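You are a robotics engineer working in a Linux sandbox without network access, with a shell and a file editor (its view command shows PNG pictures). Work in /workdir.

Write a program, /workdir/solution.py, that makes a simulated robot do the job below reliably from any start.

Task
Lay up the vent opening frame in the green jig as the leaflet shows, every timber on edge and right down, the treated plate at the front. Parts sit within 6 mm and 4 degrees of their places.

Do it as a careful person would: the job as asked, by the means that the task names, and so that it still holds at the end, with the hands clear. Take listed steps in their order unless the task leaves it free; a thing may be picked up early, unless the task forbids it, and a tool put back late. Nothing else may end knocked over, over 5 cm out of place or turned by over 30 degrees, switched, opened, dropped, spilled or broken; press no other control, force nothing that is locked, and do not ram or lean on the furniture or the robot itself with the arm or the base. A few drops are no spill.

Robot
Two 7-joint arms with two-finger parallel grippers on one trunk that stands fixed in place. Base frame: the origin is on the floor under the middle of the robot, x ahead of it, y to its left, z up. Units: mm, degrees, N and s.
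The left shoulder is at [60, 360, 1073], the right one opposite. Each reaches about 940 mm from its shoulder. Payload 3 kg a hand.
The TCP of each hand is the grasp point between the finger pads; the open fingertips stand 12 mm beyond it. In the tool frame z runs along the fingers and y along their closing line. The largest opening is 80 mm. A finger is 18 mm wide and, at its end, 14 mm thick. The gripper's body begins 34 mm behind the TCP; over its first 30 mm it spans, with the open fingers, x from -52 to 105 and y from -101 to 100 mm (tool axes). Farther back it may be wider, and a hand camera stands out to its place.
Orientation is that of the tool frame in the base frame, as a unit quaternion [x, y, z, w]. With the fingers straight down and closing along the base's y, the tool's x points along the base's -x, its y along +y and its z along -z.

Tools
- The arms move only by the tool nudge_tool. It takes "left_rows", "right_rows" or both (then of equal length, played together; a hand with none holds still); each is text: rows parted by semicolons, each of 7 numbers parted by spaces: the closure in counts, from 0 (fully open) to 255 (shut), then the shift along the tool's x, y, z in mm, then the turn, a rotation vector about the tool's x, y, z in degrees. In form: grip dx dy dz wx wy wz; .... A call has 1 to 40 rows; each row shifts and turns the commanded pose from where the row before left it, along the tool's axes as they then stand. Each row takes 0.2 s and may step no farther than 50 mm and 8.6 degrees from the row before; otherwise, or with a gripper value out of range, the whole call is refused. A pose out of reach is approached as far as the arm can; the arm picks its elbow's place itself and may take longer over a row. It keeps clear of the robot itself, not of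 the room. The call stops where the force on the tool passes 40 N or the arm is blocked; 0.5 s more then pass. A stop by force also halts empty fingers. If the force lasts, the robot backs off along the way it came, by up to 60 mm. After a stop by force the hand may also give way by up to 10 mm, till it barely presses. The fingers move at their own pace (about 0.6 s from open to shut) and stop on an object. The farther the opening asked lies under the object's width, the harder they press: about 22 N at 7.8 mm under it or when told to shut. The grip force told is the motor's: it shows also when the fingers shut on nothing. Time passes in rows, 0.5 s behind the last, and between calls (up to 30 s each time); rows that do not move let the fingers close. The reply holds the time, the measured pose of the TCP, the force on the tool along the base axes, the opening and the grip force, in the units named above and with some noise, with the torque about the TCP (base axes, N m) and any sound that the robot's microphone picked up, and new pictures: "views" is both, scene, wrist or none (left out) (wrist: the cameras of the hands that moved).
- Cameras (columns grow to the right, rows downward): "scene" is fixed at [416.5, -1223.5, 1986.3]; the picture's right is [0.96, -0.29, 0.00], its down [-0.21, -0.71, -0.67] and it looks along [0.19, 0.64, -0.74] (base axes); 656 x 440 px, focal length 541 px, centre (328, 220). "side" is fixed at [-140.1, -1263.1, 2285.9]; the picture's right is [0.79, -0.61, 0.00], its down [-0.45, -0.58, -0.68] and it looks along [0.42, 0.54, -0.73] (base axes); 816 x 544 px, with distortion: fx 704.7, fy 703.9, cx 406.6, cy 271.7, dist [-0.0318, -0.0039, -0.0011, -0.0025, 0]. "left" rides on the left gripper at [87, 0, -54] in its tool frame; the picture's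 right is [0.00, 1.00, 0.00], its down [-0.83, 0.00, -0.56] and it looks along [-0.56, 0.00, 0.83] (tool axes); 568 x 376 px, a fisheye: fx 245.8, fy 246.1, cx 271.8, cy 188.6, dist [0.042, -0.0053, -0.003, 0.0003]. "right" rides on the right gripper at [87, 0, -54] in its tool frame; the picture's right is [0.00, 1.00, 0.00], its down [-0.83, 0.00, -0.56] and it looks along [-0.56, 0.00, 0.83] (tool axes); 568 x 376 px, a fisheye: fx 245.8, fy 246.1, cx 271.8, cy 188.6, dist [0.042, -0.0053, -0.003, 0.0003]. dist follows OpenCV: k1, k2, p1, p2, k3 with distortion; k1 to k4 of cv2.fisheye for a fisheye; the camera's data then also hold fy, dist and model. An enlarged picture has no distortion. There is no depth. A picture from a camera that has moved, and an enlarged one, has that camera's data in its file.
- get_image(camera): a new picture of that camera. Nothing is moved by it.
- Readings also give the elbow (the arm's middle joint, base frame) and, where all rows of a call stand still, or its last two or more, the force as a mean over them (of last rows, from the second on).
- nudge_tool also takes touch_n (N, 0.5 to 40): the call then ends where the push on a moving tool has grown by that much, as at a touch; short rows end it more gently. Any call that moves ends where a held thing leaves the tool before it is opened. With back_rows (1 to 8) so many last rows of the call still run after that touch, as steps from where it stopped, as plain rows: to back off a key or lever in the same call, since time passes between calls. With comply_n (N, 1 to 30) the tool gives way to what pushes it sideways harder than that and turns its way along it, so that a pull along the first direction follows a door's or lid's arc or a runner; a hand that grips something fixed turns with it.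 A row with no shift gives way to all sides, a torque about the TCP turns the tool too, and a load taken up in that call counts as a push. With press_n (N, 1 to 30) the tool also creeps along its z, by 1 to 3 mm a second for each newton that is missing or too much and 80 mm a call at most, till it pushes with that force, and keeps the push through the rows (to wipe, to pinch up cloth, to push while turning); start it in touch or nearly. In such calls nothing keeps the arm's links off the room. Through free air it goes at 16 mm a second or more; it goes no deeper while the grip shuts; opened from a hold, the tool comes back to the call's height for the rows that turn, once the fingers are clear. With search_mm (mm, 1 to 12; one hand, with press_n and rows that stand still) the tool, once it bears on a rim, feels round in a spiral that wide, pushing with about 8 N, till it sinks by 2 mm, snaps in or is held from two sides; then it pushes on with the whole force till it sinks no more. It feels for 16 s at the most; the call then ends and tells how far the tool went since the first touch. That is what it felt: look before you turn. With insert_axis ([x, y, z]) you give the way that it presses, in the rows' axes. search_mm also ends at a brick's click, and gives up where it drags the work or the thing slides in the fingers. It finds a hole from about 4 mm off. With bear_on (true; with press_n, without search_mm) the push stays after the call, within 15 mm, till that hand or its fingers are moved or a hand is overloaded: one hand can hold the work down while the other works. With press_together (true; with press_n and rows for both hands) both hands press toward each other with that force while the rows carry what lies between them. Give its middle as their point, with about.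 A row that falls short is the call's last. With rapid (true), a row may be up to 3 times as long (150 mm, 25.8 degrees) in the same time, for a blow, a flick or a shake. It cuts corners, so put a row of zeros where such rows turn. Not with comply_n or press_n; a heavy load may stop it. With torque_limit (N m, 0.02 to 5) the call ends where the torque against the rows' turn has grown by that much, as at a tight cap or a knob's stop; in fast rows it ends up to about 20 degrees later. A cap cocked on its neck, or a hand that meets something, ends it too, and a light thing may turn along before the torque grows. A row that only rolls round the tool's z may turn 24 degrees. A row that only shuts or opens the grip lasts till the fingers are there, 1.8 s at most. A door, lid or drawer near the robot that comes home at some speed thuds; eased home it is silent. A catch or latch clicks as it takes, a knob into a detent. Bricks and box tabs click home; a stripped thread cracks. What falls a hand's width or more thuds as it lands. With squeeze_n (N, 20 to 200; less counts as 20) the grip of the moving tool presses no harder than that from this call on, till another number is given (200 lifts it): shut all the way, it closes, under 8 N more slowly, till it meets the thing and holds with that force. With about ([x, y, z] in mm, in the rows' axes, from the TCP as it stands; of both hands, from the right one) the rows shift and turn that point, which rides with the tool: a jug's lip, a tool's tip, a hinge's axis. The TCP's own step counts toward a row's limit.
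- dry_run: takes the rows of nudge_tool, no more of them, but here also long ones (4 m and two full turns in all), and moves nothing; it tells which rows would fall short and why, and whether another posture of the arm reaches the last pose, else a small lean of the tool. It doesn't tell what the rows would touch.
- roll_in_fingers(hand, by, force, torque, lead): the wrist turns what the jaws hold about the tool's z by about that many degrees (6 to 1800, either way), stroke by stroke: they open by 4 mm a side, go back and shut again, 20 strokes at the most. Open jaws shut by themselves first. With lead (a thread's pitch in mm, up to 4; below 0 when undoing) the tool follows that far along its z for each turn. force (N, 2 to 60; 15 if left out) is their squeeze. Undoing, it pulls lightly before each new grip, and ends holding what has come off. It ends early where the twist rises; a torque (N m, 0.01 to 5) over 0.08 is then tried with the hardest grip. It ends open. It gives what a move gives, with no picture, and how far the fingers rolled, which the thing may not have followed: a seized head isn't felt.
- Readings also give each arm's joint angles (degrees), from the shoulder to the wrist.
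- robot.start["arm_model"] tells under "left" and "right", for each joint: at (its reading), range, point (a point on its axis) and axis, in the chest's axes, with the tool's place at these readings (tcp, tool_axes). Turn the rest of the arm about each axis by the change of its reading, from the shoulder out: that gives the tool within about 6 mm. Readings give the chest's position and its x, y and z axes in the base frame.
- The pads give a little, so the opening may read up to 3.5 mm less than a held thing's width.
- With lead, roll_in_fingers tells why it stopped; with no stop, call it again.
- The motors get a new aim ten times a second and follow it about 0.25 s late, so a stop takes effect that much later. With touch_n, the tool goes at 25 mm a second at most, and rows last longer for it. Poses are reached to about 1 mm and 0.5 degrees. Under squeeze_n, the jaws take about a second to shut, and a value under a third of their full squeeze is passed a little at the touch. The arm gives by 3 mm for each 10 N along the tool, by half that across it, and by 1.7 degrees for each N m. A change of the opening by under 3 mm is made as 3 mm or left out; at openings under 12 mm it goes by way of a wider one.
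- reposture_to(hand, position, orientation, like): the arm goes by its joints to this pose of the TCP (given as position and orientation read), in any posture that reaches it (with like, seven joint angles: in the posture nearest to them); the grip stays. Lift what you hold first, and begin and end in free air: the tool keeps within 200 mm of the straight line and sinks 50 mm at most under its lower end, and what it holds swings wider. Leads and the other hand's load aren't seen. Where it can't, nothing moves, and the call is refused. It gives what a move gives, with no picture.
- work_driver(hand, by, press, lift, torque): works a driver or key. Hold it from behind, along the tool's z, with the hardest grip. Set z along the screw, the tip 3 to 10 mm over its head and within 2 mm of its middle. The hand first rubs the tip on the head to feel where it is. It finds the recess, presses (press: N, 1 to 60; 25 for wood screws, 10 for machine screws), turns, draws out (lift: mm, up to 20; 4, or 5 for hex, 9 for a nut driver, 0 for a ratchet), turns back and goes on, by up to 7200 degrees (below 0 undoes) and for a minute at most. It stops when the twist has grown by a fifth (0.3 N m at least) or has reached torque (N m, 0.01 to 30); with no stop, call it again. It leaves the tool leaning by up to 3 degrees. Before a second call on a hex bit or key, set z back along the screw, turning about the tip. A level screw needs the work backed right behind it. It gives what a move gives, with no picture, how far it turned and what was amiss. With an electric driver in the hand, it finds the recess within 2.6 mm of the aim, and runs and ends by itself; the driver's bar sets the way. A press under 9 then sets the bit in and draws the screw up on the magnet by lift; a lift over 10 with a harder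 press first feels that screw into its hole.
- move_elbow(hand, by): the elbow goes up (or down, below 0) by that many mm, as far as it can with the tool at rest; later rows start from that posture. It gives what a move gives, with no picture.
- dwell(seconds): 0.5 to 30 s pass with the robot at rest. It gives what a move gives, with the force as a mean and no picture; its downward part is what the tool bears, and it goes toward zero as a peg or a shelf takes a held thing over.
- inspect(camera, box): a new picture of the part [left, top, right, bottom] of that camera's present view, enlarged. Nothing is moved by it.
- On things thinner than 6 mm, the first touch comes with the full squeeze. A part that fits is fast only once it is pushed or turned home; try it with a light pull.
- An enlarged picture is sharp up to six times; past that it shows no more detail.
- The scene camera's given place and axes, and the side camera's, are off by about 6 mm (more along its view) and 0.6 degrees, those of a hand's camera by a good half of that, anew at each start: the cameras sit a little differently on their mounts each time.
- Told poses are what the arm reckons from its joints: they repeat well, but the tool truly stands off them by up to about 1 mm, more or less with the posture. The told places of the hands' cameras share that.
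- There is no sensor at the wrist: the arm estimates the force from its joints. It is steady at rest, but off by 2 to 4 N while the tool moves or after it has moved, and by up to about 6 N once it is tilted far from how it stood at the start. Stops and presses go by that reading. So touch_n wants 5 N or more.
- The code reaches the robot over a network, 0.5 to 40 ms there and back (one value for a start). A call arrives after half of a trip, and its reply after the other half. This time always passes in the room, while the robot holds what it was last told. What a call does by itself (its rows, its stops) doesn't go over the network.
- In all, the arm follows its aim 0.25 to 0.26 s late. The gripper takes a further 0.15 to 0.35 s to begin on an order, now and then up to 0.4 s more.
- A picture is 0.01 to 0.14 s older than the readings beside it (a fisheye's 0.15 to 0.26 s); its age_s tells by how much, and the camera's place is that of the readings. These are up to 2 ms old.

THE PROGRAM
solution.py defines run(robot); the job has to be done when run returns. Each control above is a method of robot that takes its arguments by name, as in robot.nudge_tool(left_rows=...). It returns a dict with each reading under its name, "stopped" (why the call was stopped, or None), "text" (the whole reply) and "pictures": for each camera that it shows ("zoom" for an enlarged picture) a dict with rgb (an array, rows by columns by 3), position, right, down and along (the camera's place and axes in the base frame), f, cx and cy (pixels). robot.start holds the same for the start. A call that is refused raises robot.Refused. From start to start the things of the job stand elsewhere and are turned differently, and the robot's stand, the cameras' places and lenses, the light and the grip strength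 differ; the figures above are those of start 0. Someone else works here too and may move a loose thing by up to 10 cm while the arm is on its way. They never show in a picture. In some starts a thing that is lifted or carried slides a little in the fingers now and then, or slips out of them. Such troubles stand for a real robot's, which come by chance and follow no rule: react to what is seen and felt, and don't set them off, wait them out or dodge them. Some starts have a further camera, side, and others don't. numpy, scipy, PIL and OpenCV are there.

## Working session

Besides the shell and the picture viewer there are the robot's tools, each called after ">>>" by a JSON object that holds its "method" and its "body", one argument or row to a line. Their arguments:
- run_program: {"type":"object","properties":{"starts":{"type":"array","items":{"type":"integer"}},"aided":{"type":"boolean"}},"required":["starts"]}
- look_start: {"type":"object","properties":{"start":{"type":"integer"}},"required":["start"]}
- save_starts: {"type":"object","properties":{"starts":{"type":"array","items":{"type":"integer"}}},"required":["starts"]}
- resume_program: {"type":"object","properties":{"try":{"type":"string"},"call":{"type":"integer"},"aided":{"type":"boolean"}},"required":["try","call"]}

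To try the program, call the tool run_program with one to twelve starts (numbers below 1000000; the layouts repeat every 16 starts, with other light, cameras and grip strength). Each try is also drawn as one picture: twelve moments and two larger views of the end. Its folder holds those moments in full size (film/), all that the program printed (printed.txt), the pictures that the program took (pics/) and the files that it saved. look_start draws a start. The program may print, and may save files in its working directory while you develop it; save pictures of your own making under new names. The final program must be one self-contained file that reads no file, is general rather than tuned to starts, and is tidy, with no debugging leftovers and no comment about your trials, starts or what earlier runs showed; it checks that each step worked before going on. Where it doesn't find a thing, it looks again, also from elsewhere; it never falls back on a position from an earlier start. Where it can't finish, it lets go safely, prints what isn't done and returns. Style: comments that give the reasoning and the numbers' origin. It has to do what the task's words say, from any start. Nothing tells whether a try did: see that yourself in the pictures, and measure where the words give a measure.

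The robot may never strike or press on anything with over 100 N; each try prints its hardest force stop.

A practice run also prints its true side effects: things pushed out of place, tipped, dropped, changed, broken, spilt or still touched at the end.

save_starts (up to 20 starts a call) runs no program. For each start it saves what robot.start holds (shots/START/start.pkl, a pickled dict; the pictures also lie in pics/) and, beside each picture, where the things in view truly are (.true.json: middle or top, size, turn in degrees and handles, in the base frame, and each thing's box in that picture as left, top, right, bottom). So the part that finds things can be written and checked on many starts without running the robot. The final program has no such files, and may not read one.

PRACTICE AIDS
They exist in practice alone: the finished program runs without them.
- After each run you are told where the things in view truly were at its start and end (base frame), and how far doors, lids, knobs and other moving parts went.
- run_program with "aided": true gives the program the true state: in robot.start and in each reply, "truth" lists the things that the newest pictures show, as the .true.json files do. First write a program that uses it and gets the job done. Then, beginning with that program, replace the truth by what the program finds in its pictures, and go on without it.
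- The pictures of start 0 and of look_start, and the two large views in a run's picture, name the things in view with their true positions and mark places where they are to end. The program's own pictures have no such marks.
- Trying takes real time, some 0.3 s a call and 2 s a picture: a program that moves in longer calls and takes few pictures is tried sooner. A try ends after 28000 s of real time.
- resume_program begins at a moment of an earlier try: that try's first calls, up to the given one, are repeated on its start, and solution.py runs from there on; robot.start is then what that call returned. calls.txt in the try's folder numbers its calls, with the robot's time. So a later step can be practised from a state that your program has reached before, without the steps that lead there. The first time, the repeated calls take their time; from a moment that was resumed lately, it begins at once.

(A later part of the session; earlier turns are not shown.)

```bash
cd /workdir && cat src/e_arm.py src/f_plan.py
```

```text
# ---------------------------------------------------------------- the arms

class Mishap(Exception):
    """Things aren't as they were thought to be around this place: look there again."""

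    def __init__(self, why, place):
        super().__init__(why)
        self.place = np.array(place, float)


class Stuck(Exception):
    """There is no way to go on."""


@functools.lru_cache(None)
def hand_parts(opening):
    """The hand in the tool's frame; its underside was measured by touch."""
    tips = [Box(Pose((0, side * (opening / 2 + 7), -11)), (9.5, 7, 11 + TIP)) for side in (-1, 1)]
    backs = [Box(Pose((0, side * (opening / 2 + 13), -12), turn(X, side * 12)), (10.5, 7, 23))
             for side in (-1, 1)]
    return tips + backs + [Box.spanning(-22, 22, -101, 101, -70, -34),      # body
                           Box.spanning(-52, 0, -101, 101, -70, -42),       # its cable socket
                           Box.spanning(72, 106, -35, 35, -70, -45),        # camera
                           Box.spanning(-60, 120, -105, 105, -150, -70),
                           Box.spanning(-110, 110, -110, 110, -270, -150)]  # wrist


def hand_boxes(tool, opening):
    return [box.at(tool @ box.pose) for box in hand_parts(opening)]


def hand_room(tools, opening, solids):
    """For each pose of the tool, how far each part of the hand stays from the solids."""
    p, R, half = stacked(hand_parts(opening))
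    places, axes = np.array([tool.p for tool in tools]), np.array([tool.R for tool in tools])
    parts = ((p @ axes.transpose(0, 2, 1) + places[:, None]).reshape(-1, 3),
             (axes[:, None] @ R).reshape(-1, 3, 3), np.tile(half, (len(tools), 1)))
    return clearance(parts, stacked(solids)).min(1).reshape(len(tools), -1)


class Arm:
    """One arm. Its poses are in the jig's frame, as this arm's own camera has found it."""

    def __init__(self, robot, name):
        self.robot, self.name = robot, name
        self.side = 1 if name == "left" else -1
        self.frame, self.error = Pose(), np.zeros(6)
        self.read(robot.start)
        self.aim = self.told    # the commanded pose, which the rows move on from
        self.opening = 80.0
        self.held = None        # the timber in the fingers, in the tool's frame

    def read(self, reply):
        axes = Rotation.from_quat(reply[self.name + "_orientation"]).as_matrix()
        self.told = Pose(reply[self.name + "_position"], axes)
        self.width = reply[self.name + "_gripper_width"]
        self.force = np.array(reply[self.name + "_wrist_force"])
        self.joints = np.array(reply[self.name + "_joint angles"])

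    @property
    def pose(self):
        return self.frame.inv() @ self.told

    @property
    def shoulder(self):
        return self.frame.local(SHOULDER[self.name])

    def twist(self, R):
        """The hand's turn about the vertical, counted the way in which the wrist has room."""
        M = R @ DOWN
        angle = np.degrees(np.arctan2(M[1, 0] - M[0, 1], M[0, 0] + M[1, 1]))
        return (135 - self.side * angle) % 360 - 135

    def reaches(self, pose):
        way = pose.p - WRIST_BACK * pose.R[:, 2] - self.shoulder
        x, y, z = way @ pose.R
        last = -self.side * np.degrees(np.arctan2(way[1], way[0])) - self.twist(pose.R)
        return (WRIST_NEAR < np.hypot(z, np.hypot(x, y) - WRIST_SIDE) < WRIST_REACH
                and LAST_JOINT[0] < last < LAST_JOINT[1])

    def between(self, one, other, part):
        """The pose part of the way from one to the other, never through the wrist's dead end."""
        swing = self.side * (self.twist(one.R) - self.twist(other.R))
        rest = turn_of(one.R.T @ turn(Z, -swing) @ other.R)
        return Pose(one.p + part * (other.p - one.p), turn(Z, part * swing) @ one.R @ turn(rest, part))

    def rows(self, poses, step, spin):
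        """Rows through the poses, of step mm and spin degrees at most, easing in and out."""
        path = [self.aim] + [self.frame @ pose for pose in poses]
        marks = np.cumsum([0] + [
            max(np.linalg.norm(b.p - a.p) / step, 1e-3,
                2 * np.linalg.norm(turn_of(a.R.T @ self.between(a, b, 0.5).R)) / spin)
            for a, b in zip(path, path[1:])])
        count = int(np.ceil(marks[-1])) + 2 * (marks[-1] > 0.3)
        speeds = np.minimum(np.minimum(np.arange(count), np.arange(count)[::-1]) + 1, 3)
        rows, last = [], path[0]
        for mark in np.cumsum(speeds) / speeds.sum() * marks[-1]:
            k = min(np.searchsorted(marks, mark), len(poses))
            pose = self.between(path[k - 1], path[k], (mark - marks[k - 1]) / (marks[k] - marks[k - 1]))
            change, last = last.inv() @ pose, pose
            rows.append([*change.p, *turn_of(change.R)])
        return rows

    def words(self, rows):
        closure = round(255 * (1 - self.opening / 80))
        text = "; ".join(f"{closure} " + " ".join(f"{v:.4f}" for v in row) for row in rows)
        return {self.name + "_rows": text}

    def play(self, rows, **options):
        """Runs the rows and tells whether they were stopped."""
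        for i in range(0, len(rows), 40):
            reply = self.robot.nudge_tool(**self.words(rows[i:i + 40]), **options)
            self.read(reply)
            for row in rows[i:i + 40]:
                self.aim = self.aim.nudged(row)
            off = self.aim.inv() @ self.told
            twisted = np.linalg.norm(turn_of(off.R))
            # A stop, or a row out of reach, ends the call and leaves the aim about at the tool.
            stopped = reply["stopped"] or "out of reach" in reply["text"]
            if stopped or "press_n" in options or np.linalg.norm(off.p) > 8 or twisted > 4:
                self.aim = Pose(self.told.p, self.told.R if twisted > 1 else self.aim.R)
            if self.held and (self.width < 2 * self.held_half - 6 or "left the tool" in (reply["stopped"] or "")):
                place, self.held = (self.pose @ self.held.pose).p, None
                raise Mishap("a timber slipped from the fingers", place)
            if stopped:
                return True
        return False

    def move(self, *poses, step=40.0, spin=7.5):
        """Goes through free air."""
        if self.play(self.rows(poses, step, spin)):
            raise Mishap("the arm was held up", self.pose.p)
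        # A pose is met within 0.5 mm, so what stays over several moves is a slip of the aim.
        off = self.aim.inv() @ self.told
        self.aim = self.aim.nudged([*(0.5 * off.p), *(0.25 * turn_of(off.R))])

    def feel(self, *poses, force, step=5.0, spin=2.0):
        """Goes slowly and tells whether a push of this force has stopped it."""
        return self.play(self.rows(poses, step, spin), touch_n=force)

    def grip(self, opening):
        """Sets the fingers, and waits out their 0.75 s of delay and 0.6 s of travel."""
        if opening != self.opening:
            self.opening = opening
            self.play([np.zeros(6)] * 6)

    def drawn_in(self, pose):
        """The pose, moved toward the shoulder as far as it takes to come within reach."""
        inward = unit((self.shoulder - pose.p) * (1, 1, 0))
        return next(filter(self.reaches, (pose.shifted(d * inward) for d in range(0, 400, 10))), pose)

    def travel(self, pose, height):
        """Takes the empty hand to the pose, by way of this height."""
        here = self.pose
        if np.linalg.norm((here.p - pose.p)[:2]) < 15 and abs(turn_of(here.R.T @ pose.R)).max() < 5:
            return self.move(pose)
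        # A hand that leans far hangs lower than its fingers.
        height += max(p.p[2] - TIP - min(box.heights()[0] for box in hand_boxes(p, 80)) for p in (here, pose))
        up, over = (p.shifted(Z * max(height - p.p[2], 0)) for p in (here, pose))
        if here.p[2] < height:
            self.move(self.drawn_in(up))
        self.move(*(self.drawn_in(self.between(up, over, part)) for part in np.linspace(0.1, 1, 10)))
        if pose.p[2] < height:
            self.move(pose)

    def wound_up(self):
        """Near the shoulder, joints 1 and 3 line up and may wind against each other."""
        return abs(self.joints[[0, 2, 4]]).max() > 95

    def unwind(self):
        """Goes to the parking place by the joints, into a posture with room to all sides."""
        self.read(self.robot.reposture_to(hand=self.name, position=list(PARKING[self.name]),
                                          orientation=[0, 1, 0, 0], like=POSTURE))
        self.aim = self.told

    def picture(self, box=WIDE, frame=None):
        # Pictures are up to 0.26 s old, so the arm must have stood for that long.
        self.play([np.zeros(6)] * 2)
        reply = self.robot.inspect(camera=self.name, box=box)
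        return View(reply["pictures"]["zoom"], self.told.p, self.width,
                    frame or self.frame, self.error)

    def look(self, eye, points, height, weights=None):
        """A view of the points from the eye, or from as near to it as the arm reaches."""
        options, here = [], self.twist(self.pose.R)
        inward = unit((self.shoulder - eye) * (1, 1, 0))
        for pull, twist, lean in itertools.product(
                range(0, 400, 20), range(-30, 181, 30), range(-30, 31, 15)):
            R = turn(Z, -self.side * twist) @ DOWN @ turn(Y, lean)
            pose = Pose(eye + pull * inward - R @ MOUNT.p, R)
            if self.reaches(pose):
                u, v, w = (pose @ MOUNT).local(points).T
                # The wide picture, less its lower part, where the fingers are.
                shown = (abs(u) < 0.97 * w) & (v > -1.25 * w) & (v < 0.35 * w)
                cost = pull + 0.2 * (abs(twist - here) + abs(lean))
                options.append((cost - 400 * np.average(shown, weights=weights), pose))
        if not options:
            raise Stuck(f"the {self.name} hand can't look at {np.round(eye)}")
        self.travel(min(options, key=lambda option: option[0])[1], height)
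        return self.picture()

    def scan(self, eyes, points, height):
        """A view from each eye, turned toward those points that have been seen least so far."""
        views, seen = [], np.zeros(len(points))
        for eye in eyes:
            views.append(self.look(np.array(eye, float), points, height, 0.3 ** seen))
            seen += views[-1].shows(points)
        return views

    def take(self, timber):
        """Shuts the fingers on the timber. They centre it and square it up."""
        seat = self.pose.inv() @ timber.pose
        across = abs(seat.R[1]).argmax()
        self.grip(0.0)
        if abs(self.width - 2 * timber.half[across]) > 5:
            raise Mishap("the fingers didn't find the timber's sides", timber.pose.p)
        normal = seat.R[:, across] * np.sign(seat.R[1, across])
        square = turn(unit(np.cross(normal, Y)), np.degrees(np.arccos(min(normal[1], 1.0))))
        self.held = timber.at(Pose(square @ seat.p * (1, 0, 1), square @ seat.R))
        self.held_half = timber.half[across]

    def check_hold(self, pushed=False):
        """Looks how the held timber sits in the fingers; tells by how many degrees it swung."""
        if self.held.kind == "cripple":
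            return 0.0          # too short to swing, and for its edges to tell
        now, score = in_fingers(self.held, self.picture(CLOSE, self.told), pushed)
        swing = turn_of(now.pose.R @ self.held.pose.R.T)[1]
        # A true fit scores 0.3 and more, and errs by up to 1.5 mm and 1 degree.
        if score < 0.25 or (abs(swing) < 1.2 and np.linalg.norm(now.pose.p - self.held.pose.p) < 2):
            return 0.0
        self.held = now
        return swing

    def holding(self, pose):
        """The tool's pose that puts the held timber at this pose."""
        return pose @ self.held.pose.inv()

    def carried(self):
        return self.held.at(self.pose @ self.held.pose)

    def let_go(self, opening):
        timber, self.held = self.carried(), None
        self.grip(opening)
        return timber


# ---------------------------------------------------------------- planning

DIP = 12.0                      # how deep an end is set in before it is pushed home
SHORT = 27.0                    # room for an open finger between a timber and its neighbour
HEADROOM = 24.0                 # under a carried timber, which may slide in the fingers


class Slot:
    """A timber's place in the jig, and the way into it.

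    The end that points toward goes in first, at the height entry, where the timber first
    meets something; it is then aside by so many mm from the wall that it comes to lie beside.
    """

    def __init__(self, step, kind, x, y, toward, beside, entry, aside):
        self.step, self.kind, self.toward, self.beside = step, kind, toward, beside
        self.entry, self.aside = entry, aside
        self.box = Box.timber(kind, Pose((x, y, HIGH / 2), np.array([toward, np.cross(Z, toward), Z]).T))
        # Leading by two dips keeps the other end a dip clear. A cripple's far end is free.
        self.tilt = 0.0 if kind == "cripple" else np.degrees(2 * DIP / LENGTH[kind])
        self.home = toward if kind == "cripple" else beside     # the way in which it can slide

    def posed(self, flip, roll, height, along=0.0, across=0.0, tilt=0.0):
        """The timber on its way in. It rolls toward the robot where the arm is too short."""
        foot = self.box.pose.p * (1, 1, 0)
        pose = self.box.pose @ Pose(R=turn(Z, flip))
        pose = pose.turned(Y, -roll, foot - X * THICK / 2)
        pose = pose.turned(np.cross(Z, self.toward), tilt, foot + self.toward * self.box.half[0] + Z * DIP)
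        return pose.shifted(Z * height + along * self.toward + across * self.beside)

    def holds(self, timber):
        """Whether the timber sits here: within 6 mm and 4 degrees, less what the eye may err."""
        seat = self.box.pose.inv() @ timber.pose
        return (timber.kind == self.kind and np.linalg.norm(seat.p) < 5
                and abs(np.diag(seat.R)).min() > np.cos(np.radians(3))
                and timber.heights()[1] < HIGH + 4)

    def lacks(self, timber):
        """How far the timber has yet to slide to be home; 0 if that wouldn't bring it here."""
        way = self.box.pose.p - timber.pose.p
        short = way @ self.home
        aligned = abs(np.diag(self.box.pose.R.T @ timber.pose.R)).min() > np.cos(np.radians(15))
        near = 0 < short < 60 and np.linalg.norm(way - short * self.home) < 7
        return short if timber.kind == self.kind and aligned and near else 0


# In the leaflet's order. The places follow from the jig, with 1 mm of play at every joint.
SLOTS = [Slot(1, "sole plate", -162, 0, Y, -X, RIM, 0),
         Slot(2, "top plate", 162, 0, -Y, X, RIM, 3),
         Slot(3, "king stud", 0, -222, -X, -Y, HIGH, 3),
         Slot(3, "king stud", 0, 222, -X, Y, HIGH, 3),
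         Slot(4, "header", 123, 0, -Y, X, HIGH, 4),
         Slot(5, "header", 84, 0, -Y, X, HIGH, 4),
         Slot(6, "jack stud", -39, 183, -X, Y, HIGH, 4),
         Slot(6, "jack stud", -39, -183, -X, -Y, HIGH, 4),
         Slot(7, "cripple", -107, 144, -X, Y, HIGH, 4),
         Slot(7, "cripple", -107, -144, -X, -Y, HIGH, 4),
         Slot(8, "cripple", -107, 0, -X, 0 * Y, HIGH, 0),
         Slot(9, "sill", -52, 0, -Y, -X, HIGH, 4)]
FRAME = [slot.box for slot in SLOTS]

Grasp = collections.namedtuple("Grasp", "cost tool opening")   # the tool in the timber's frame
Plan = collections.namedtuple("Plan", "cost arm timber grasp goal slot flip roll short",
                              defaults=(None, 0, 0, 0))


def upright(timber):
    """The same timber, its axes relabelled so that z doesn't point down."""
    return timber.at(timber.pose @ Pose(R=turn(X, 180))) if timber.pose.R[2, 2] < 0 else timber


def approach(timber, tool, by):
    """The tool drawn back from a grasp: square off the timber's top if that faces up."""
    return tool.shifted(by * (timber.pose.R[:, 2] if timber.tilt() < 45 else -tool.R[:, 2]))


def lift(timber):
    """The room that it takes to lift the timber."""
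    return [timber.shifted(height * Z) for height in (12, 40, 80)]


def grasps(arm, timber, solids):
    """The grasps by which the arm can lift the timber, cheapest first.

    A deep grip from straight above the middle is best. Leaning the hand and gripping off the
    middle gain reach. A cripple also fits the jaws lengthwise; if it has fallen over, it is
    taken with a steep lean, so that the opposite lean stands it up.
    """
    if gaps(lift(timber), solids).min() < -4:
        return []
    cripple = timber.kind == "cripple"
    steep = bool(cripple and timber.tilt() > 30)
    # The pads hold about 0.12 N m against swinging.
    offsets = [u for u in (0, -10, 10, -20, 20, -28, 28)
               if abs(u) * LENGTH[timber.kind] * WEIGHT < 90 and abs(u) < timber.half[0] - 12]
    leans = [*range(-30, 31, 5)] + [-55, -45, -38, 38, 45, 55] * steep
    found = []
    for across, width in ((0, THICK), (90, LENGTH["cripple"]))[:1 + cripple]:
        options = []
        for end, spin, lean, depth, offset in itertools.product(
                (0, 180)[:1 + steep], (0, 180), leans, (18, 12, 8, 4) + (30,) * steep,
                [0] if across else offsets):
            tool = Pose(R=turn(X, end)) @ Pose((offset, 0, HIGH / 2 - depth),
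                                               turn(Z, across + spin) @ DOWN @ turn(Y, lean))
            pose = timber.pose @ tool
            if pose.R[2, 2] < -0.55 and arm.reaches(pose) and arm.reaches(pose.shifted(70 * Z)):
                cost = 0.4 * abs(lean) + abs(18 - depth) + 4 * max(12 - depth, 0) + 0.6 * abs(offset)
                options.append((cost + across / 30, tool, pose, approach(timber, pose, 35)))
        for play in (14, 9, 6):
            if not options:
                break
            opening = min(width + play, 80)
            costs, tools, poses, before = zip(*options)
            room = np.minimum(hand_room(poses, opening, solids), hand_room(before, opening, solids))
            # The fingers' backs may ease a neighbour aside by a little, but their tips must fit.
            free = (room > (0.5, 0.5, -3, -3, 3, 3, 3, 3, 3)).all(1)
            free &= hand_room(poses, opening, [timber])[:, 4:].min(1) > 3
            found += [Grasp(costs[i] + 0.5 * (14 - play) + 3 * max(4 - room[i, 2:4].min(), 0),
                            tools[i], opening) for i in np.flatnonzero(free)]
            options = list(itertools.compress(options, ~free))
    return sorted(found, key=lambda grasp: grasp.cost)


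def release_height(tool, solids, opening):
    """How far above this pose the hand must stay, as its fingers don't fit between timbers."""
    free = hand_room([tool.shifted(h * Z) for h in range(45)], opening, solids).min(1) > 2
    return free.argmax() if free.any() else np.inf


def effort(arm, timber, grasp, goal):
    """The cost of a grasp, and of carrying and turning the timber with it."""
    first, last = (arm.twist((pose @ grasp.tool).R) for pose in (timber.pose, goal))
    return (grasp.cost + 0.1 * abs(first - last) + 0.02 * abs(first)
            + 0.1 * np.linalg.norm(goal.p - timber.pose.p) + 0.03 * np.linalg.norm(goal.p - arm.shoulder))


def into_slot(arm, timber, options, slot, solids):
    """The plans that take the timber straight to the slot, if that is free.

    Where a neighbour leaves no room for a finger, the timber is stood a finger's width short
    of its place, to be pushed home. Where there is no room for that either, its neighbours
    guide it down the last bit.
    """
    shaft = Box(slot.box.pose.shifted(HIGH * Z), slot.box.half + (0, 0, HIGH - 5))
    if gaps([shaft], solids).min() < -4:
        return
    slides = gaps([shaft.shifted(-SHORT * slot.home)], solids).min() > -4
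    for grasp, flip in itertools.product(options, (0, 180)):
        opening = min(round(timber.at(Pose()).extent(grasp.tool.R[:, 1])) + 10, 80)
        for short, roll in itertools.product((0, SHORT)[:1 + slides],
                                             (0, 3, 6, 9, 12) if slot.toward[1] else (0,)):
            above, rest = (slot.posed(flip, roll, *place).shifted(-short * slot.home) for place in
                           ((HIGH + HEADROOM + 5, -4, -slot.aside, slot.tilt), (0,)))
            if arm.reaches(above @ grasp.tool) and arm.reaches(rest @ grasp.tool):
                drop = release_height(rest @ grasp.tool, solids, opening)
                if drop < (1 if slides else 30):
                    cost = effort(arm, timber, grasp, above) + 1.5 * roll + 0.5 * drop + 0.7 * short
                    yield Plan(cost, arm, timber, grasp, above, slot, flip, roll, short)
                    break


def onto_bench(arm, timber, options, solids, area, helper):
    """The plans that stand the timber on a free spot of the area, near the helper arm."""
    (x0, y0), (x1, y1) = area
    spots = [timber.at(Pose((x, y, BENCH + HIGH / 2), turn(Z, heading)))
             for x in np.arange(x0, x1, 20) for y in np.arange(y0, y1, 15)
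             for heading in (0, -15, 15, -30, 30, 90) if abs(y) > BOARD[1] + 30]
    things = [solid for solid in solids if solid is not TABLE]
    room = np.concatenate([gaps(spots[i:i + 500], things).min(1) for i in range(0, len(spots), 500)])

    def price(spot, gap):
        # Within 740 mm of its shoulder, an arm takes a timber from straight above.
        beyond = np.linalg.norm((spot.pose.p - helper.shoulder)[:2]) - 740
        return 2 * max(beyond, 0) + 2 * max(35 - gap, 0)

    priced = sorted(((price(spot, gap), spot) for spot, gap in zip(spots, room) if gap > 14),
                    key=lambda pair: pair[0] + 0.1 * np.linalg.norm(pair[1].pose.p - timber.pose.p))

    def plans():
        for (extra, spot), grasp, flip in itertools.product(priced, options[:12], (0, 180)):
            goal = spot.pose @ Pose(R=turn(Z, flip))
            down = goal @ grasp.tool
            if (arm.reaches(down) and arm.reaches(down.shifted(130 * Z))
                    and hand_room([down], grasp.opening, solids).min() > 4):
                yield Plan(extra + effort(arm, timber, grasp, goal), arm, timber, grasp, goal)

    return itertools.islice(plans(), 400) if options else ()


def route(arm, timber, tool, goal, solids):
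    """The timber's poses from where it is to above the goal, as low as is safe.

    It turns before it travels if it can: across the rows it has the most to rest on. To
    swing clear of the leaflet it may first have to be drawn toward the robot.
    """
    def raised(pose, level):
        return pose.shifted(Z * max(level - timber.at(pose).heights()[0], 0))

    def clear(one, other):
        tools = [arm.between(one @ tool, other @ tool, part) for part in np.linspace(0, 1, 25)]
        sagging = [timber.at((t @ tool.inv()).shifted((9 - HEADROOM) * Z)) for t in tools]
        return (all(map(arm.reaches, tools)) and gaps(sagging, solids).min() > 8
                and hand_room(tools, width, solids).min() > 8)

    width = round(timber.at(Pose()).extent(tool.R[:, 1]))
    lowest = max(timber.heights()[0] + HEADROOM, BENCH + 2 * HEADROOM)
    levels = {round(max(solid.heights()[1] + HEADROOM, lowest)) for solid in solids}
    for level, pull, part in sorted(itertools.product(levels, (0, 70, 140), (0, 0.5, 1)),
                                    key=lambda way: way[0] + 0.8 * way[1] + way[2]):
        start, end = raised(timber.pose, level), raised(goal, level)
        back = start.shifted(-pull * X)
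        middle = raised(Pose([*(back.p + part * (end.p - back.p))[:2], 0], end.R), level)
        if clear(back, middle) and clear(middle, end) and (not pull or clear(start, back)):
            return start, back, middle, end
    return None


def push(arm, timber, way, travel, solids):
    """The hand's first and last pose to slide a standing timber so far with the shut fingers.

    They push as low as the gripper's body lets them, so that the timber doesn't tip.
    """
    side = np.cross(Z, way)
    face = timber.half[abs(way @ timber.pose.R).argmax()]
    foot = np.append(timber.pose.p[:2], timber.heights()[0]) - way * (face + 9 + 7)
    for height, lean, offset, spin in sorted(
            itertools.product(range(20, 70, 4), (0, 8, 16), (0, 6, -6), (0, 180)),
            key=lambda option: option[0] + 3 * option[1] + abs(option[2])):
        R = turn(side, -lean) @ np.array([way, side, Z]).T @ turn(Z, spin) @ DOWN
        first = Pose(foot + height * Z + offset * side - TIP * R[:, 2], R)
        last = first.shifted((travel + 7) * way)
        if (all(map(arm.reaches, (first, last, first.shifted(100 * Z))))
                and hand_room([first], 0, solids + [timber]).min() > 2.5
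                and hand_room([last], 0, solids).min() > 1):
            return first, last
    return None
```

```bash
cd /workdir && cat src/g_job.py
```

```text
# ---------------------------------------------------------------- the job

class Job:
    def __init__(self, robot):
        self.arms = [Arm(robot, "right"), Arm(robot, "left")]
        self.timbers = []       # those whose place is known, apart from one in a hand
        self.leaflet = None
        self.area = None        # corners of the part of the bench on which timbers stood
        self.parked = set()

    # ------------------------------------------------------------ moving about

    def height(self):
        """A height at which the empty hand clears everything, even with a lean."""
        return max([HIGH] + [t.heights()[1] for t in self.timbers]) + 55

    def park(self, arm):
        """Takes the arm up and out to its side, where the other one never comes."""
        if arm not in self.parked:
            rest = arm.frame.inv() @ Pose(PARKING[arm.name], DOWN)
            try:
                arm.travel(rest, min(max(self.height(), arm.pose.p[2] + 40), rest.p[2]))
            except Mishap:
                if not arm.wound_up():
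                    raise
            if arm.wound_up():
                arm.unwind()
            self.parked.add(arm)

    def use(self, arm):
        self.park(next(other for other in self.arms if other is not arm))
        if arm.wound_up():
            self.park(arm)
        self.parked.discard(arm)
        return arm

    def nearest(self, place):
        return min(self.arms, key=lambda arm: np.linalg.norm(arm.shoulder - place))

    def others(self, timber):
        return [t for t in self.timbers if t is not timber]

    def solids(self, timber=None):
        """All that the hand and this timber must keep clear of."""
        return FIXED + [self.leaflet] + self.others(timber)

    # ------------------------------------------------------------ getting to know the bench

    def find_jig(self, arm):
        """The jig's frame within some mm, from views down onto the bench."""
        for x, y in ((560, -150), (560, 0), (560, -350), (680, -150)):
            R = DOWN @ turn(Y, 10)
            arm.travel(Pose(np.array([x, y, 1250]) - R @ MOUNT.p, R), 0)
            frame = spot_jig(arm.picture(), heights=range(740, 901, 20))
            if frame:
                return frame
        raise Stuck("the jig wasn't found")

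    def calibrate(self, arm):
        """Fixes the jig's frame for this arm, and the error of its camera's mount.

        Views with the hand turned both ways tell the two apart; a touch gives the height.
        """
        views = []
        for x, y, z, twist, lean in ((-130, 60, 330, 0, 10), (-130, 150, 210, 0, 0),
                                     (-110, 90, 210, 90, 0), (-40, 170, 320, 90, 10),
                                     (30, 130, 300, 180, 5), (20, 150, 230, 180, 10)):
            R = turn(Z, -arm.side * twist) @ DOWN @ turn(Y, lean)
            arm.travel(Pose((x, arm.side * y, z) - R @ MOUNT.p, R), self.height())
            views.append(arm.picture())
        arm.frame, arm.error, _ = calibrate(views, arm.frame, False)
        above = Pose((16, arm.side * 110, RIM + TIP + 25), turn(Z, -arm.side * 90) @ DOWN)
        arm.opening = 0.0
        arm.travel(above, self.height())
        if not arm.feel(above.shifted(-50 * Z), force=7, step=2):
            raise Stuck("the jig's vent block wasn't felt where it was seen")
        arm.frame = arm.frame.shifted(Z * (arm.pose.p[2] - RIM - TIP))
        arm.frame, arm.error, miss = calibrate(views, arm.frame, True)
        arm.opening = 80.0
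        arm.move(above.shifted(100 * Z))
        if miss > 1.0:          # a good fit misses by 0.3 pixels
            raise Stuck("the jig's edges weren't made out")

    def missing(self):
        kinds = [slot.kind for slot in SLOTS]
        for timber in self.timbers:
            kinds.remove(timber.kind)
        return kinds

    def survey(self, arm):
        """Finds the timbers that stand on this arm's side of the jig."""
        eyes = [(x, arm.side * y, 390) for x, y in
                ((-150, 390), (20, 400), (70, 500), (20, 590), (-150, 570))]
        tops = lattice(range(-280, 361, 80), arm.side * np.arange(300, 681, 76), [BENCH + HIGH])
        views = arm.scan(eyes, tops, self.height())
        region = Box.spanning(-400, 400, arm.side * 270, arm.side * 720, BENCH - 5, 140)
        self.timbers += search(self.missing(), views, region, self.timbers, False)

    def rescan(self, place):
        """Looks round a place, to check the timbers known there and find those that are missing."""
        arm = self.use(self.nearest(place))
        arm.opening = 80.0
        region = Box(Pose((*place[:2], 100)), (380, 380, 125))
        foot, span = place * (1, 1, 0), range(-270, 271, 90)
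        eyes = [foot + (x, y, 400) for x, y in ((-110, -90), (50, -80), (-20, 0), (50, 80), (-110, 90))]
        views = arm.scan(eyes, foot + lattice(span, span, [HIGH]), 260)
        doubted = [t for t in self.timbers if self.recheck(t, views) is False]
        self.timbers = [t for t in self.timbers if t not in doubted]
        if self.missing():
            self.timbers += search(self.missing(), views, region, self.timbers, True, doubted)
        # One that was only covered by another is still where it was.
        for timber in doubted:
            if (timber.kind in self.missing() and gaps([timber], FIXED + self.timbers).min() > -5
                    and self.recheck(timber, views) is not False):
                self.timbers.append(timber)

    def recheck(self, timber, views):
        """Whether the views show the timber about where it was; None if they show too little."""
        blockers = JIG + self.others(timber)
        top = timber.corners()[np.argsort(timber.corners()[:, 2])[4:]]
        if (sum(view.shows(top, blockers) for view in views) > 1).sum() < 4:
            return None
        fitted, clarity = self.fit(timber, views)
        if clarity > CLEAR:
            timber.pose = fitted.pose
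        return bool(clarity > CLEAR)

    def fit(self, timber, views):
        """The timber fitted to the views; one that rests on a face is kept level."""
        axis = abs(timber.pose.R[2]).argmax()
        free = [(axis + 1) % 3, (axis + 2) % 3, axis + 3] if timber.level() else range(6)
        return refine(timber, views, JIG + self.others(timber), (9, 6, 4, 2.5), free, 32)

    def find_missing(self, place=None):
        """Looks at the place, then all over the bench, till all twelve timbers are known."""
        if place is not None:
            self.rescan(place)
        places = [np.array([x, y, 0.0]) for x in (-100, 120) for y in range(-600, 601, 240)]
        for other in sorted(places, key=lambda p: np.linalg.norm(p - (0 if place is None else place))):
            if self.missing():
                self.rescan(other)
        if self.missing():
            raise Stuck("not found: " + ", ".join(self.missing()))

    # ------------------------------------------------------------ one timber

    def pick(self, plan):
        """Looks at the timber closely, grips it and carries it to above its goal."""
        arm, timber, grasp = self.use(plan.arm), plan.timber, plan.grasp
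        arm.opening = grasp.opening
        top = timber.heights()[1]
        ends = timber.pose.apply(np.outer((-1, 1), X * timber.half[0]) + Z * HIGH / 2)
        end = min(ends, key=lambda point: np.linalg.norm(point - arm.shoulder))
        eyes = [[*end[:2], top + 150]]
        if not timber.level():
            eyes += [timber.pose.p + (0, 0, 230) + side * 70 * unit(np.cross(Z, timber.pose.R[:, 0]))
                     for side in (-1, 1)]
        views = [arm.look(np.array(eye), [end, timber.pose.p], self.height()) for eye in eyes]
        timber.pose = self.fit(timber, views)[0].pose

        def back(by):
            pose = timber.pose @ grasp.tool
            return pose.shifted(by * (timber.pose.R[:, 2] if timber.tilt() < 45 else -pose.R[:, 2]))

        arm.travel(back(70), self.height())
        views.append(arm.picture())
        fitted, clarity = self.fit(timber, views)
        if clarity < CLEAR or not same_place(timber, fitted, 8):
            self.timbers.remove(timber)
            raise Mishap("a timber isn't where it was", timber.pose.p)
        timber.pose = fitted.pose
        arm.move(back(HIGH / 2 - grasp.tool.p[2] + TIP + 10))
        self.timbers.remove(timber)
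        if arm.feel(back(0), force=12):
            raise Mishap("the fingers met something", timber.pose.p)
        arm.take(timber)
        way = route(arm, arm.carried(), arm.held.pose.inv(), plan.goal, self.solids())
        if way is None:
            raise Mishap("there is no way to carry a timber", timber.pose.p)
        arm.move(arm.holding(way[0]), step=20)
        arm.check_hold()
        arm.move(*map(arm.holding, way), step=22, spin=6)

    def set_down(self, plan):
        arm = plan.arm
        arm.check_hold()
        arm.move(arm.holding(plan.goal.shifted(16 * Z)), step=20)
        arm.feel(arm.holding(plan.goal.shifted(-3 * Z)), force=10, step=3)
        timber = arm.let_go(plan.grasp.opening)
        self.timbers.append(timber.at(Pose([*timber.pose.p[:2], plan.goal.p[2]], plan.goal.R)))
        arm.move(arm.pose.shifted(60 * Z), step=15)

    def insert(self, plan):
        """Sets the timber in one end first, pushes that end home, and lowers the other.

        That finds the slot from 2.5 mm off lengthwise; sideways the chamfers guide it by 3 mm.
        """
        arm, slot = plan.arm, plan.slot
        opening = min(arm.held.extent(Y) + 10 + 3 * plan.roll, 80)
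        sideways = np.cross(Z, slot.toward)
        snug = 0.0 if slot.tilt else 1.0     # a cripple stays pushed against the sole plate
        shift = np.zeros(3)

        def at(*place):
            pose = slot.posed(plan.flip, plan.roll, *place)
            return arm.holding(pose.shifted(shift - plan.short * slot.home))

        for miss in (0, 2, -2, 0):
            shift = shift @ slot.toward * slot.toward + miss * sideways
            arm.check_hold()
            arm.move(at(slot.entry + DIP + 4, -4, -slot.aside, slot.tilt), step=15)
            deep = slot.entry - DIP
            stopped = arm.feel(at(deep, -4, -slot.aside, slot.tilt), at(deep, 2.5, -slot.aside, slot.tilt),
                               at(deep, 2.5, -slot.aside, 0), at(deep - 5, snug, -slot.aside, 0),
                               at(deep - 8, snug, 0.5, 0), force=25, step=3, spin=0.6)
            swing = arm.check_hold(stopped)
            if abs(swing) > 2.5 and slot.tilt:
                # It has caught at one end, so it belongs nearer to the other, now lower one.
                shift -= 2 * slot.toward * np.sign(arm.carried().pose.R[:, 0] @ slot.toward
                                                   * arm.carried().pose.R[2, 0])
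            elif not stopped:
                height = release_height(at(0, snug, 0.5), self.solids(), opening)
                if arm.feel(at(height or -1.5, snug, 0.5), force=18):
                    arm.check_hold(True)
                # A cripple isn't looked at in the fingers, so it may hang lower than reckoned.
                if arm.carried().pose.p[2] - HIGH / 2 < height + plan.roll / 3 + (22 if snug else 6):
                    break
            arm.move(arm.pose.shifted(Z * (slot.entry + DIP + 4 - arm.carried().heights()[0])), step=10)
        else:
            raise Stuck(f"the {slot.kind} doesn't go into its place")
        timber = arm.let_go(opening)
        self.timbers.append(timber.at(slot.box.pose.shifted(-plan.short * slot.home)))
        arm.move(arm.pose.shifted(60 * Z), step=15)
        if not plan.short:
            self.examine(arm, self.timbers[-1])

    def push_home(self, timber, slot):
        """Slides a timber against what it is to lie beside; tells whether a hand could."""
        for arm in sorted(self.arms, key=lambda arm: arm in self.parked):
            # It is pushed 3 mm past its place, to take up the play of the joints behind it.
            stroke = push(arm, timber, slot.home, slot.lacks(timber) + 3, self.solids(timber))
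            if stroke:
                first, last = stroke
                self.use(arm).opening = 0.0
                arm.travel(first.shifted(Z * (timber.heights()[1] + TIP + 15 - first.p[2])), self.height())
                if arm.feel(first, force=12):
                    raise Mishap("the fingers met something", timber.pose.p)
                arm.feel(last, force=16, step=3)
                arm.move(arm.pose.shifted(-6 * slot.home), arm.pose.shifted(90 * Z - 6 * slot.home), step=15)
                arm.opening, timber.pose = 80.0, slot.box.pose
                self.examine(arm, timber)
                return True
        return False

    def examine(self, arm, timber):
        """Measures from both sides how a timber has come to rest in its slot."""
        middle, across = timber.pose.p * (1, 1, 0), timber.pose.R[:, 1]
        top = timber.corners()[1::2]
        height = HIGH + max(170, 1.1 * timber.half[0])
        views = [arm.look(middle + side * 60 * across + height * Z, top, self.height()) for side in (-1, 1)]
        blockers = JIG + self.others(timber)
        fitted, clarity = refine(timber, views, blockers, (5, 4, 2.5), (0, 1, 2, 4, 5), 32)
        if clarity < CLEAR or not any(slot.holds(fitted) for slot in SLOTS):
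            self.timbers.remove(timber)
            raise Mishap("a timber doesn't sit as it should", timber.pose.p)
        timber.pose = Pose([*fitted.pose.p[:2], HIGH / 2], turn(Z, fitted.pose.heading()))

    # ------------------------------------------------------------ the order of work

    def loose(self):
        return [t for t in self.timbers if not any(slot.holds(t) for slot in SLOTS)]

    def open_slots(self):
        return [slot for slot in SLOTS if not any(map(slot.holds, self.timbers))]

    def best(self, plans):
        """The cheapest of the plans for which there is a route; a high route costs more."""
        best = None
        for plan in sorted(plans, key=lambda plan: plan.cost)[:40]:
            if best and plan.cost >= best.cost - 5:
                break
            way = route(plan.arm, plan.timber, plan.grasp.tool, plan.goal, self.solids(plan.timber))
            if way:
                cost = plan.cost + 0.5 * max(way[0].p[2] - 1.5 * HIGH - HEADROOM, 0)
                best = plan._replace(cost=cost) if not best or cost < best.cost else best
        return best

    def move_aside(self, timbers, helper):
        """Stands one of the timbers on a free spot near the helper arm, if there is a way."""
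        plan = self.best(plan for arm in self.arms for t in timbers for plan in onto_bench(
            arm, t, grasps(arm, t, self.solids(t)), self.solids(t) + FRAME, self.area, helper))
        if plan:
            self.pick(plan)
            self.set_down(plan)
        return bool(plan)

    def advance(self):
        """Makes one move toward filling a slot of the leaflet's next step."""
        self.timbers = [upright(t) for t in self.timbers]
        for slot, timber in itertools.product(self.open_slots(), self.loose()):
            if slot.lacks(timber) and self.push_home(timber, slot):
                return
        # A cripple far back takes a leaning hand, for which the finished frame leaves no room.
        for timber in self.loose():
            if timber.kind == "cripple" and not any(
                    grasps(arm, timber, FIXED + FRAME) for arm in self.arms):
                if self.move_aside([timber], self.nearest(timber.pose.p)):
                    return
        slots = [slot for slot in self.open_slots() if slot.step == self.open_slots()[0].step]
        wanted = [t for t in self.loose() if t.kind == slots[0].kind]
        options = [(arm, t, grasps(arm, t, self.solids(t))) for arm in self.arms for t in wanted]
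        plan = self.best(plan for arm, t, found in options for slot in slots
                         for plan in into_slot(arm, t, found, slot, self.solids(t)))
        if plan:
            self.pick(plan)
            self.insert(plan)
        elif not self.move_aside(wanted, self.nearest(slots[0].box.pose.p)):
            raise Stuck(f"no {slots[0].kind} can be gripped")

    def withdraw(self):
        """After a mishap: frees the hand at work and takes it up."""
        for arm in self.arms:
            if arm not in self.parked:
                if arm.held:
                    arm.feel(arm.pose.shifted(-Z * (arm.carried().heights()[0] - BENCH + 3)), force=10)
                    arm.held = None
                if arm.opening < THICK:
                    arm.grip(THICK + 10)
                arm.play(arm.rows([arm.pose.shifted(Z * max(200 - arm.pose.p[2], 20))], 15, 5))

    def work(self):
        right, left = self.arms
        frame = self.find_jig(self.use(right))
        for arm in self.arms:
            arm.frame = frame
        for arm in self.arms:
            self.calibrate(self.use(arm))
            self.survey(arm)
            left.frame = left.frame if arm is left else right.frame
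        behind = lattice((250, 450), (-220, 50, 320), (0, 150))
        self.leaflet = find_leaflet(left.scan([(-80, 200, 400), (-80, 0, 400)], behind, 200))
        self.find_missing()
        middles = np.array([t.pose.p[:2] for t in self.timbers])
        self.area = middles.min(0) + (20, 0), middles.max(0)
        for _ in range(45):     # fourteen moves do it when nothing goes wrong
            if not self.open_slots():
                return
            try:
                self.advance()
            except Mishap as mishap:
                self.withdraw()
                self.find_missing(mishap.place)


def run(robot):
    job = Job(robot)
    try:
        job.work()
    except (Stuck, Mishap, robot.Refused) as trouble:
        print("Stopped:", trouble)
        job.withdraw()
    for arm in job.arms:
        job.park(arm)
    if job.open_slots():
        print("Not in place:", ", ".join(slot.kind for slot in job.open_slots()))
```

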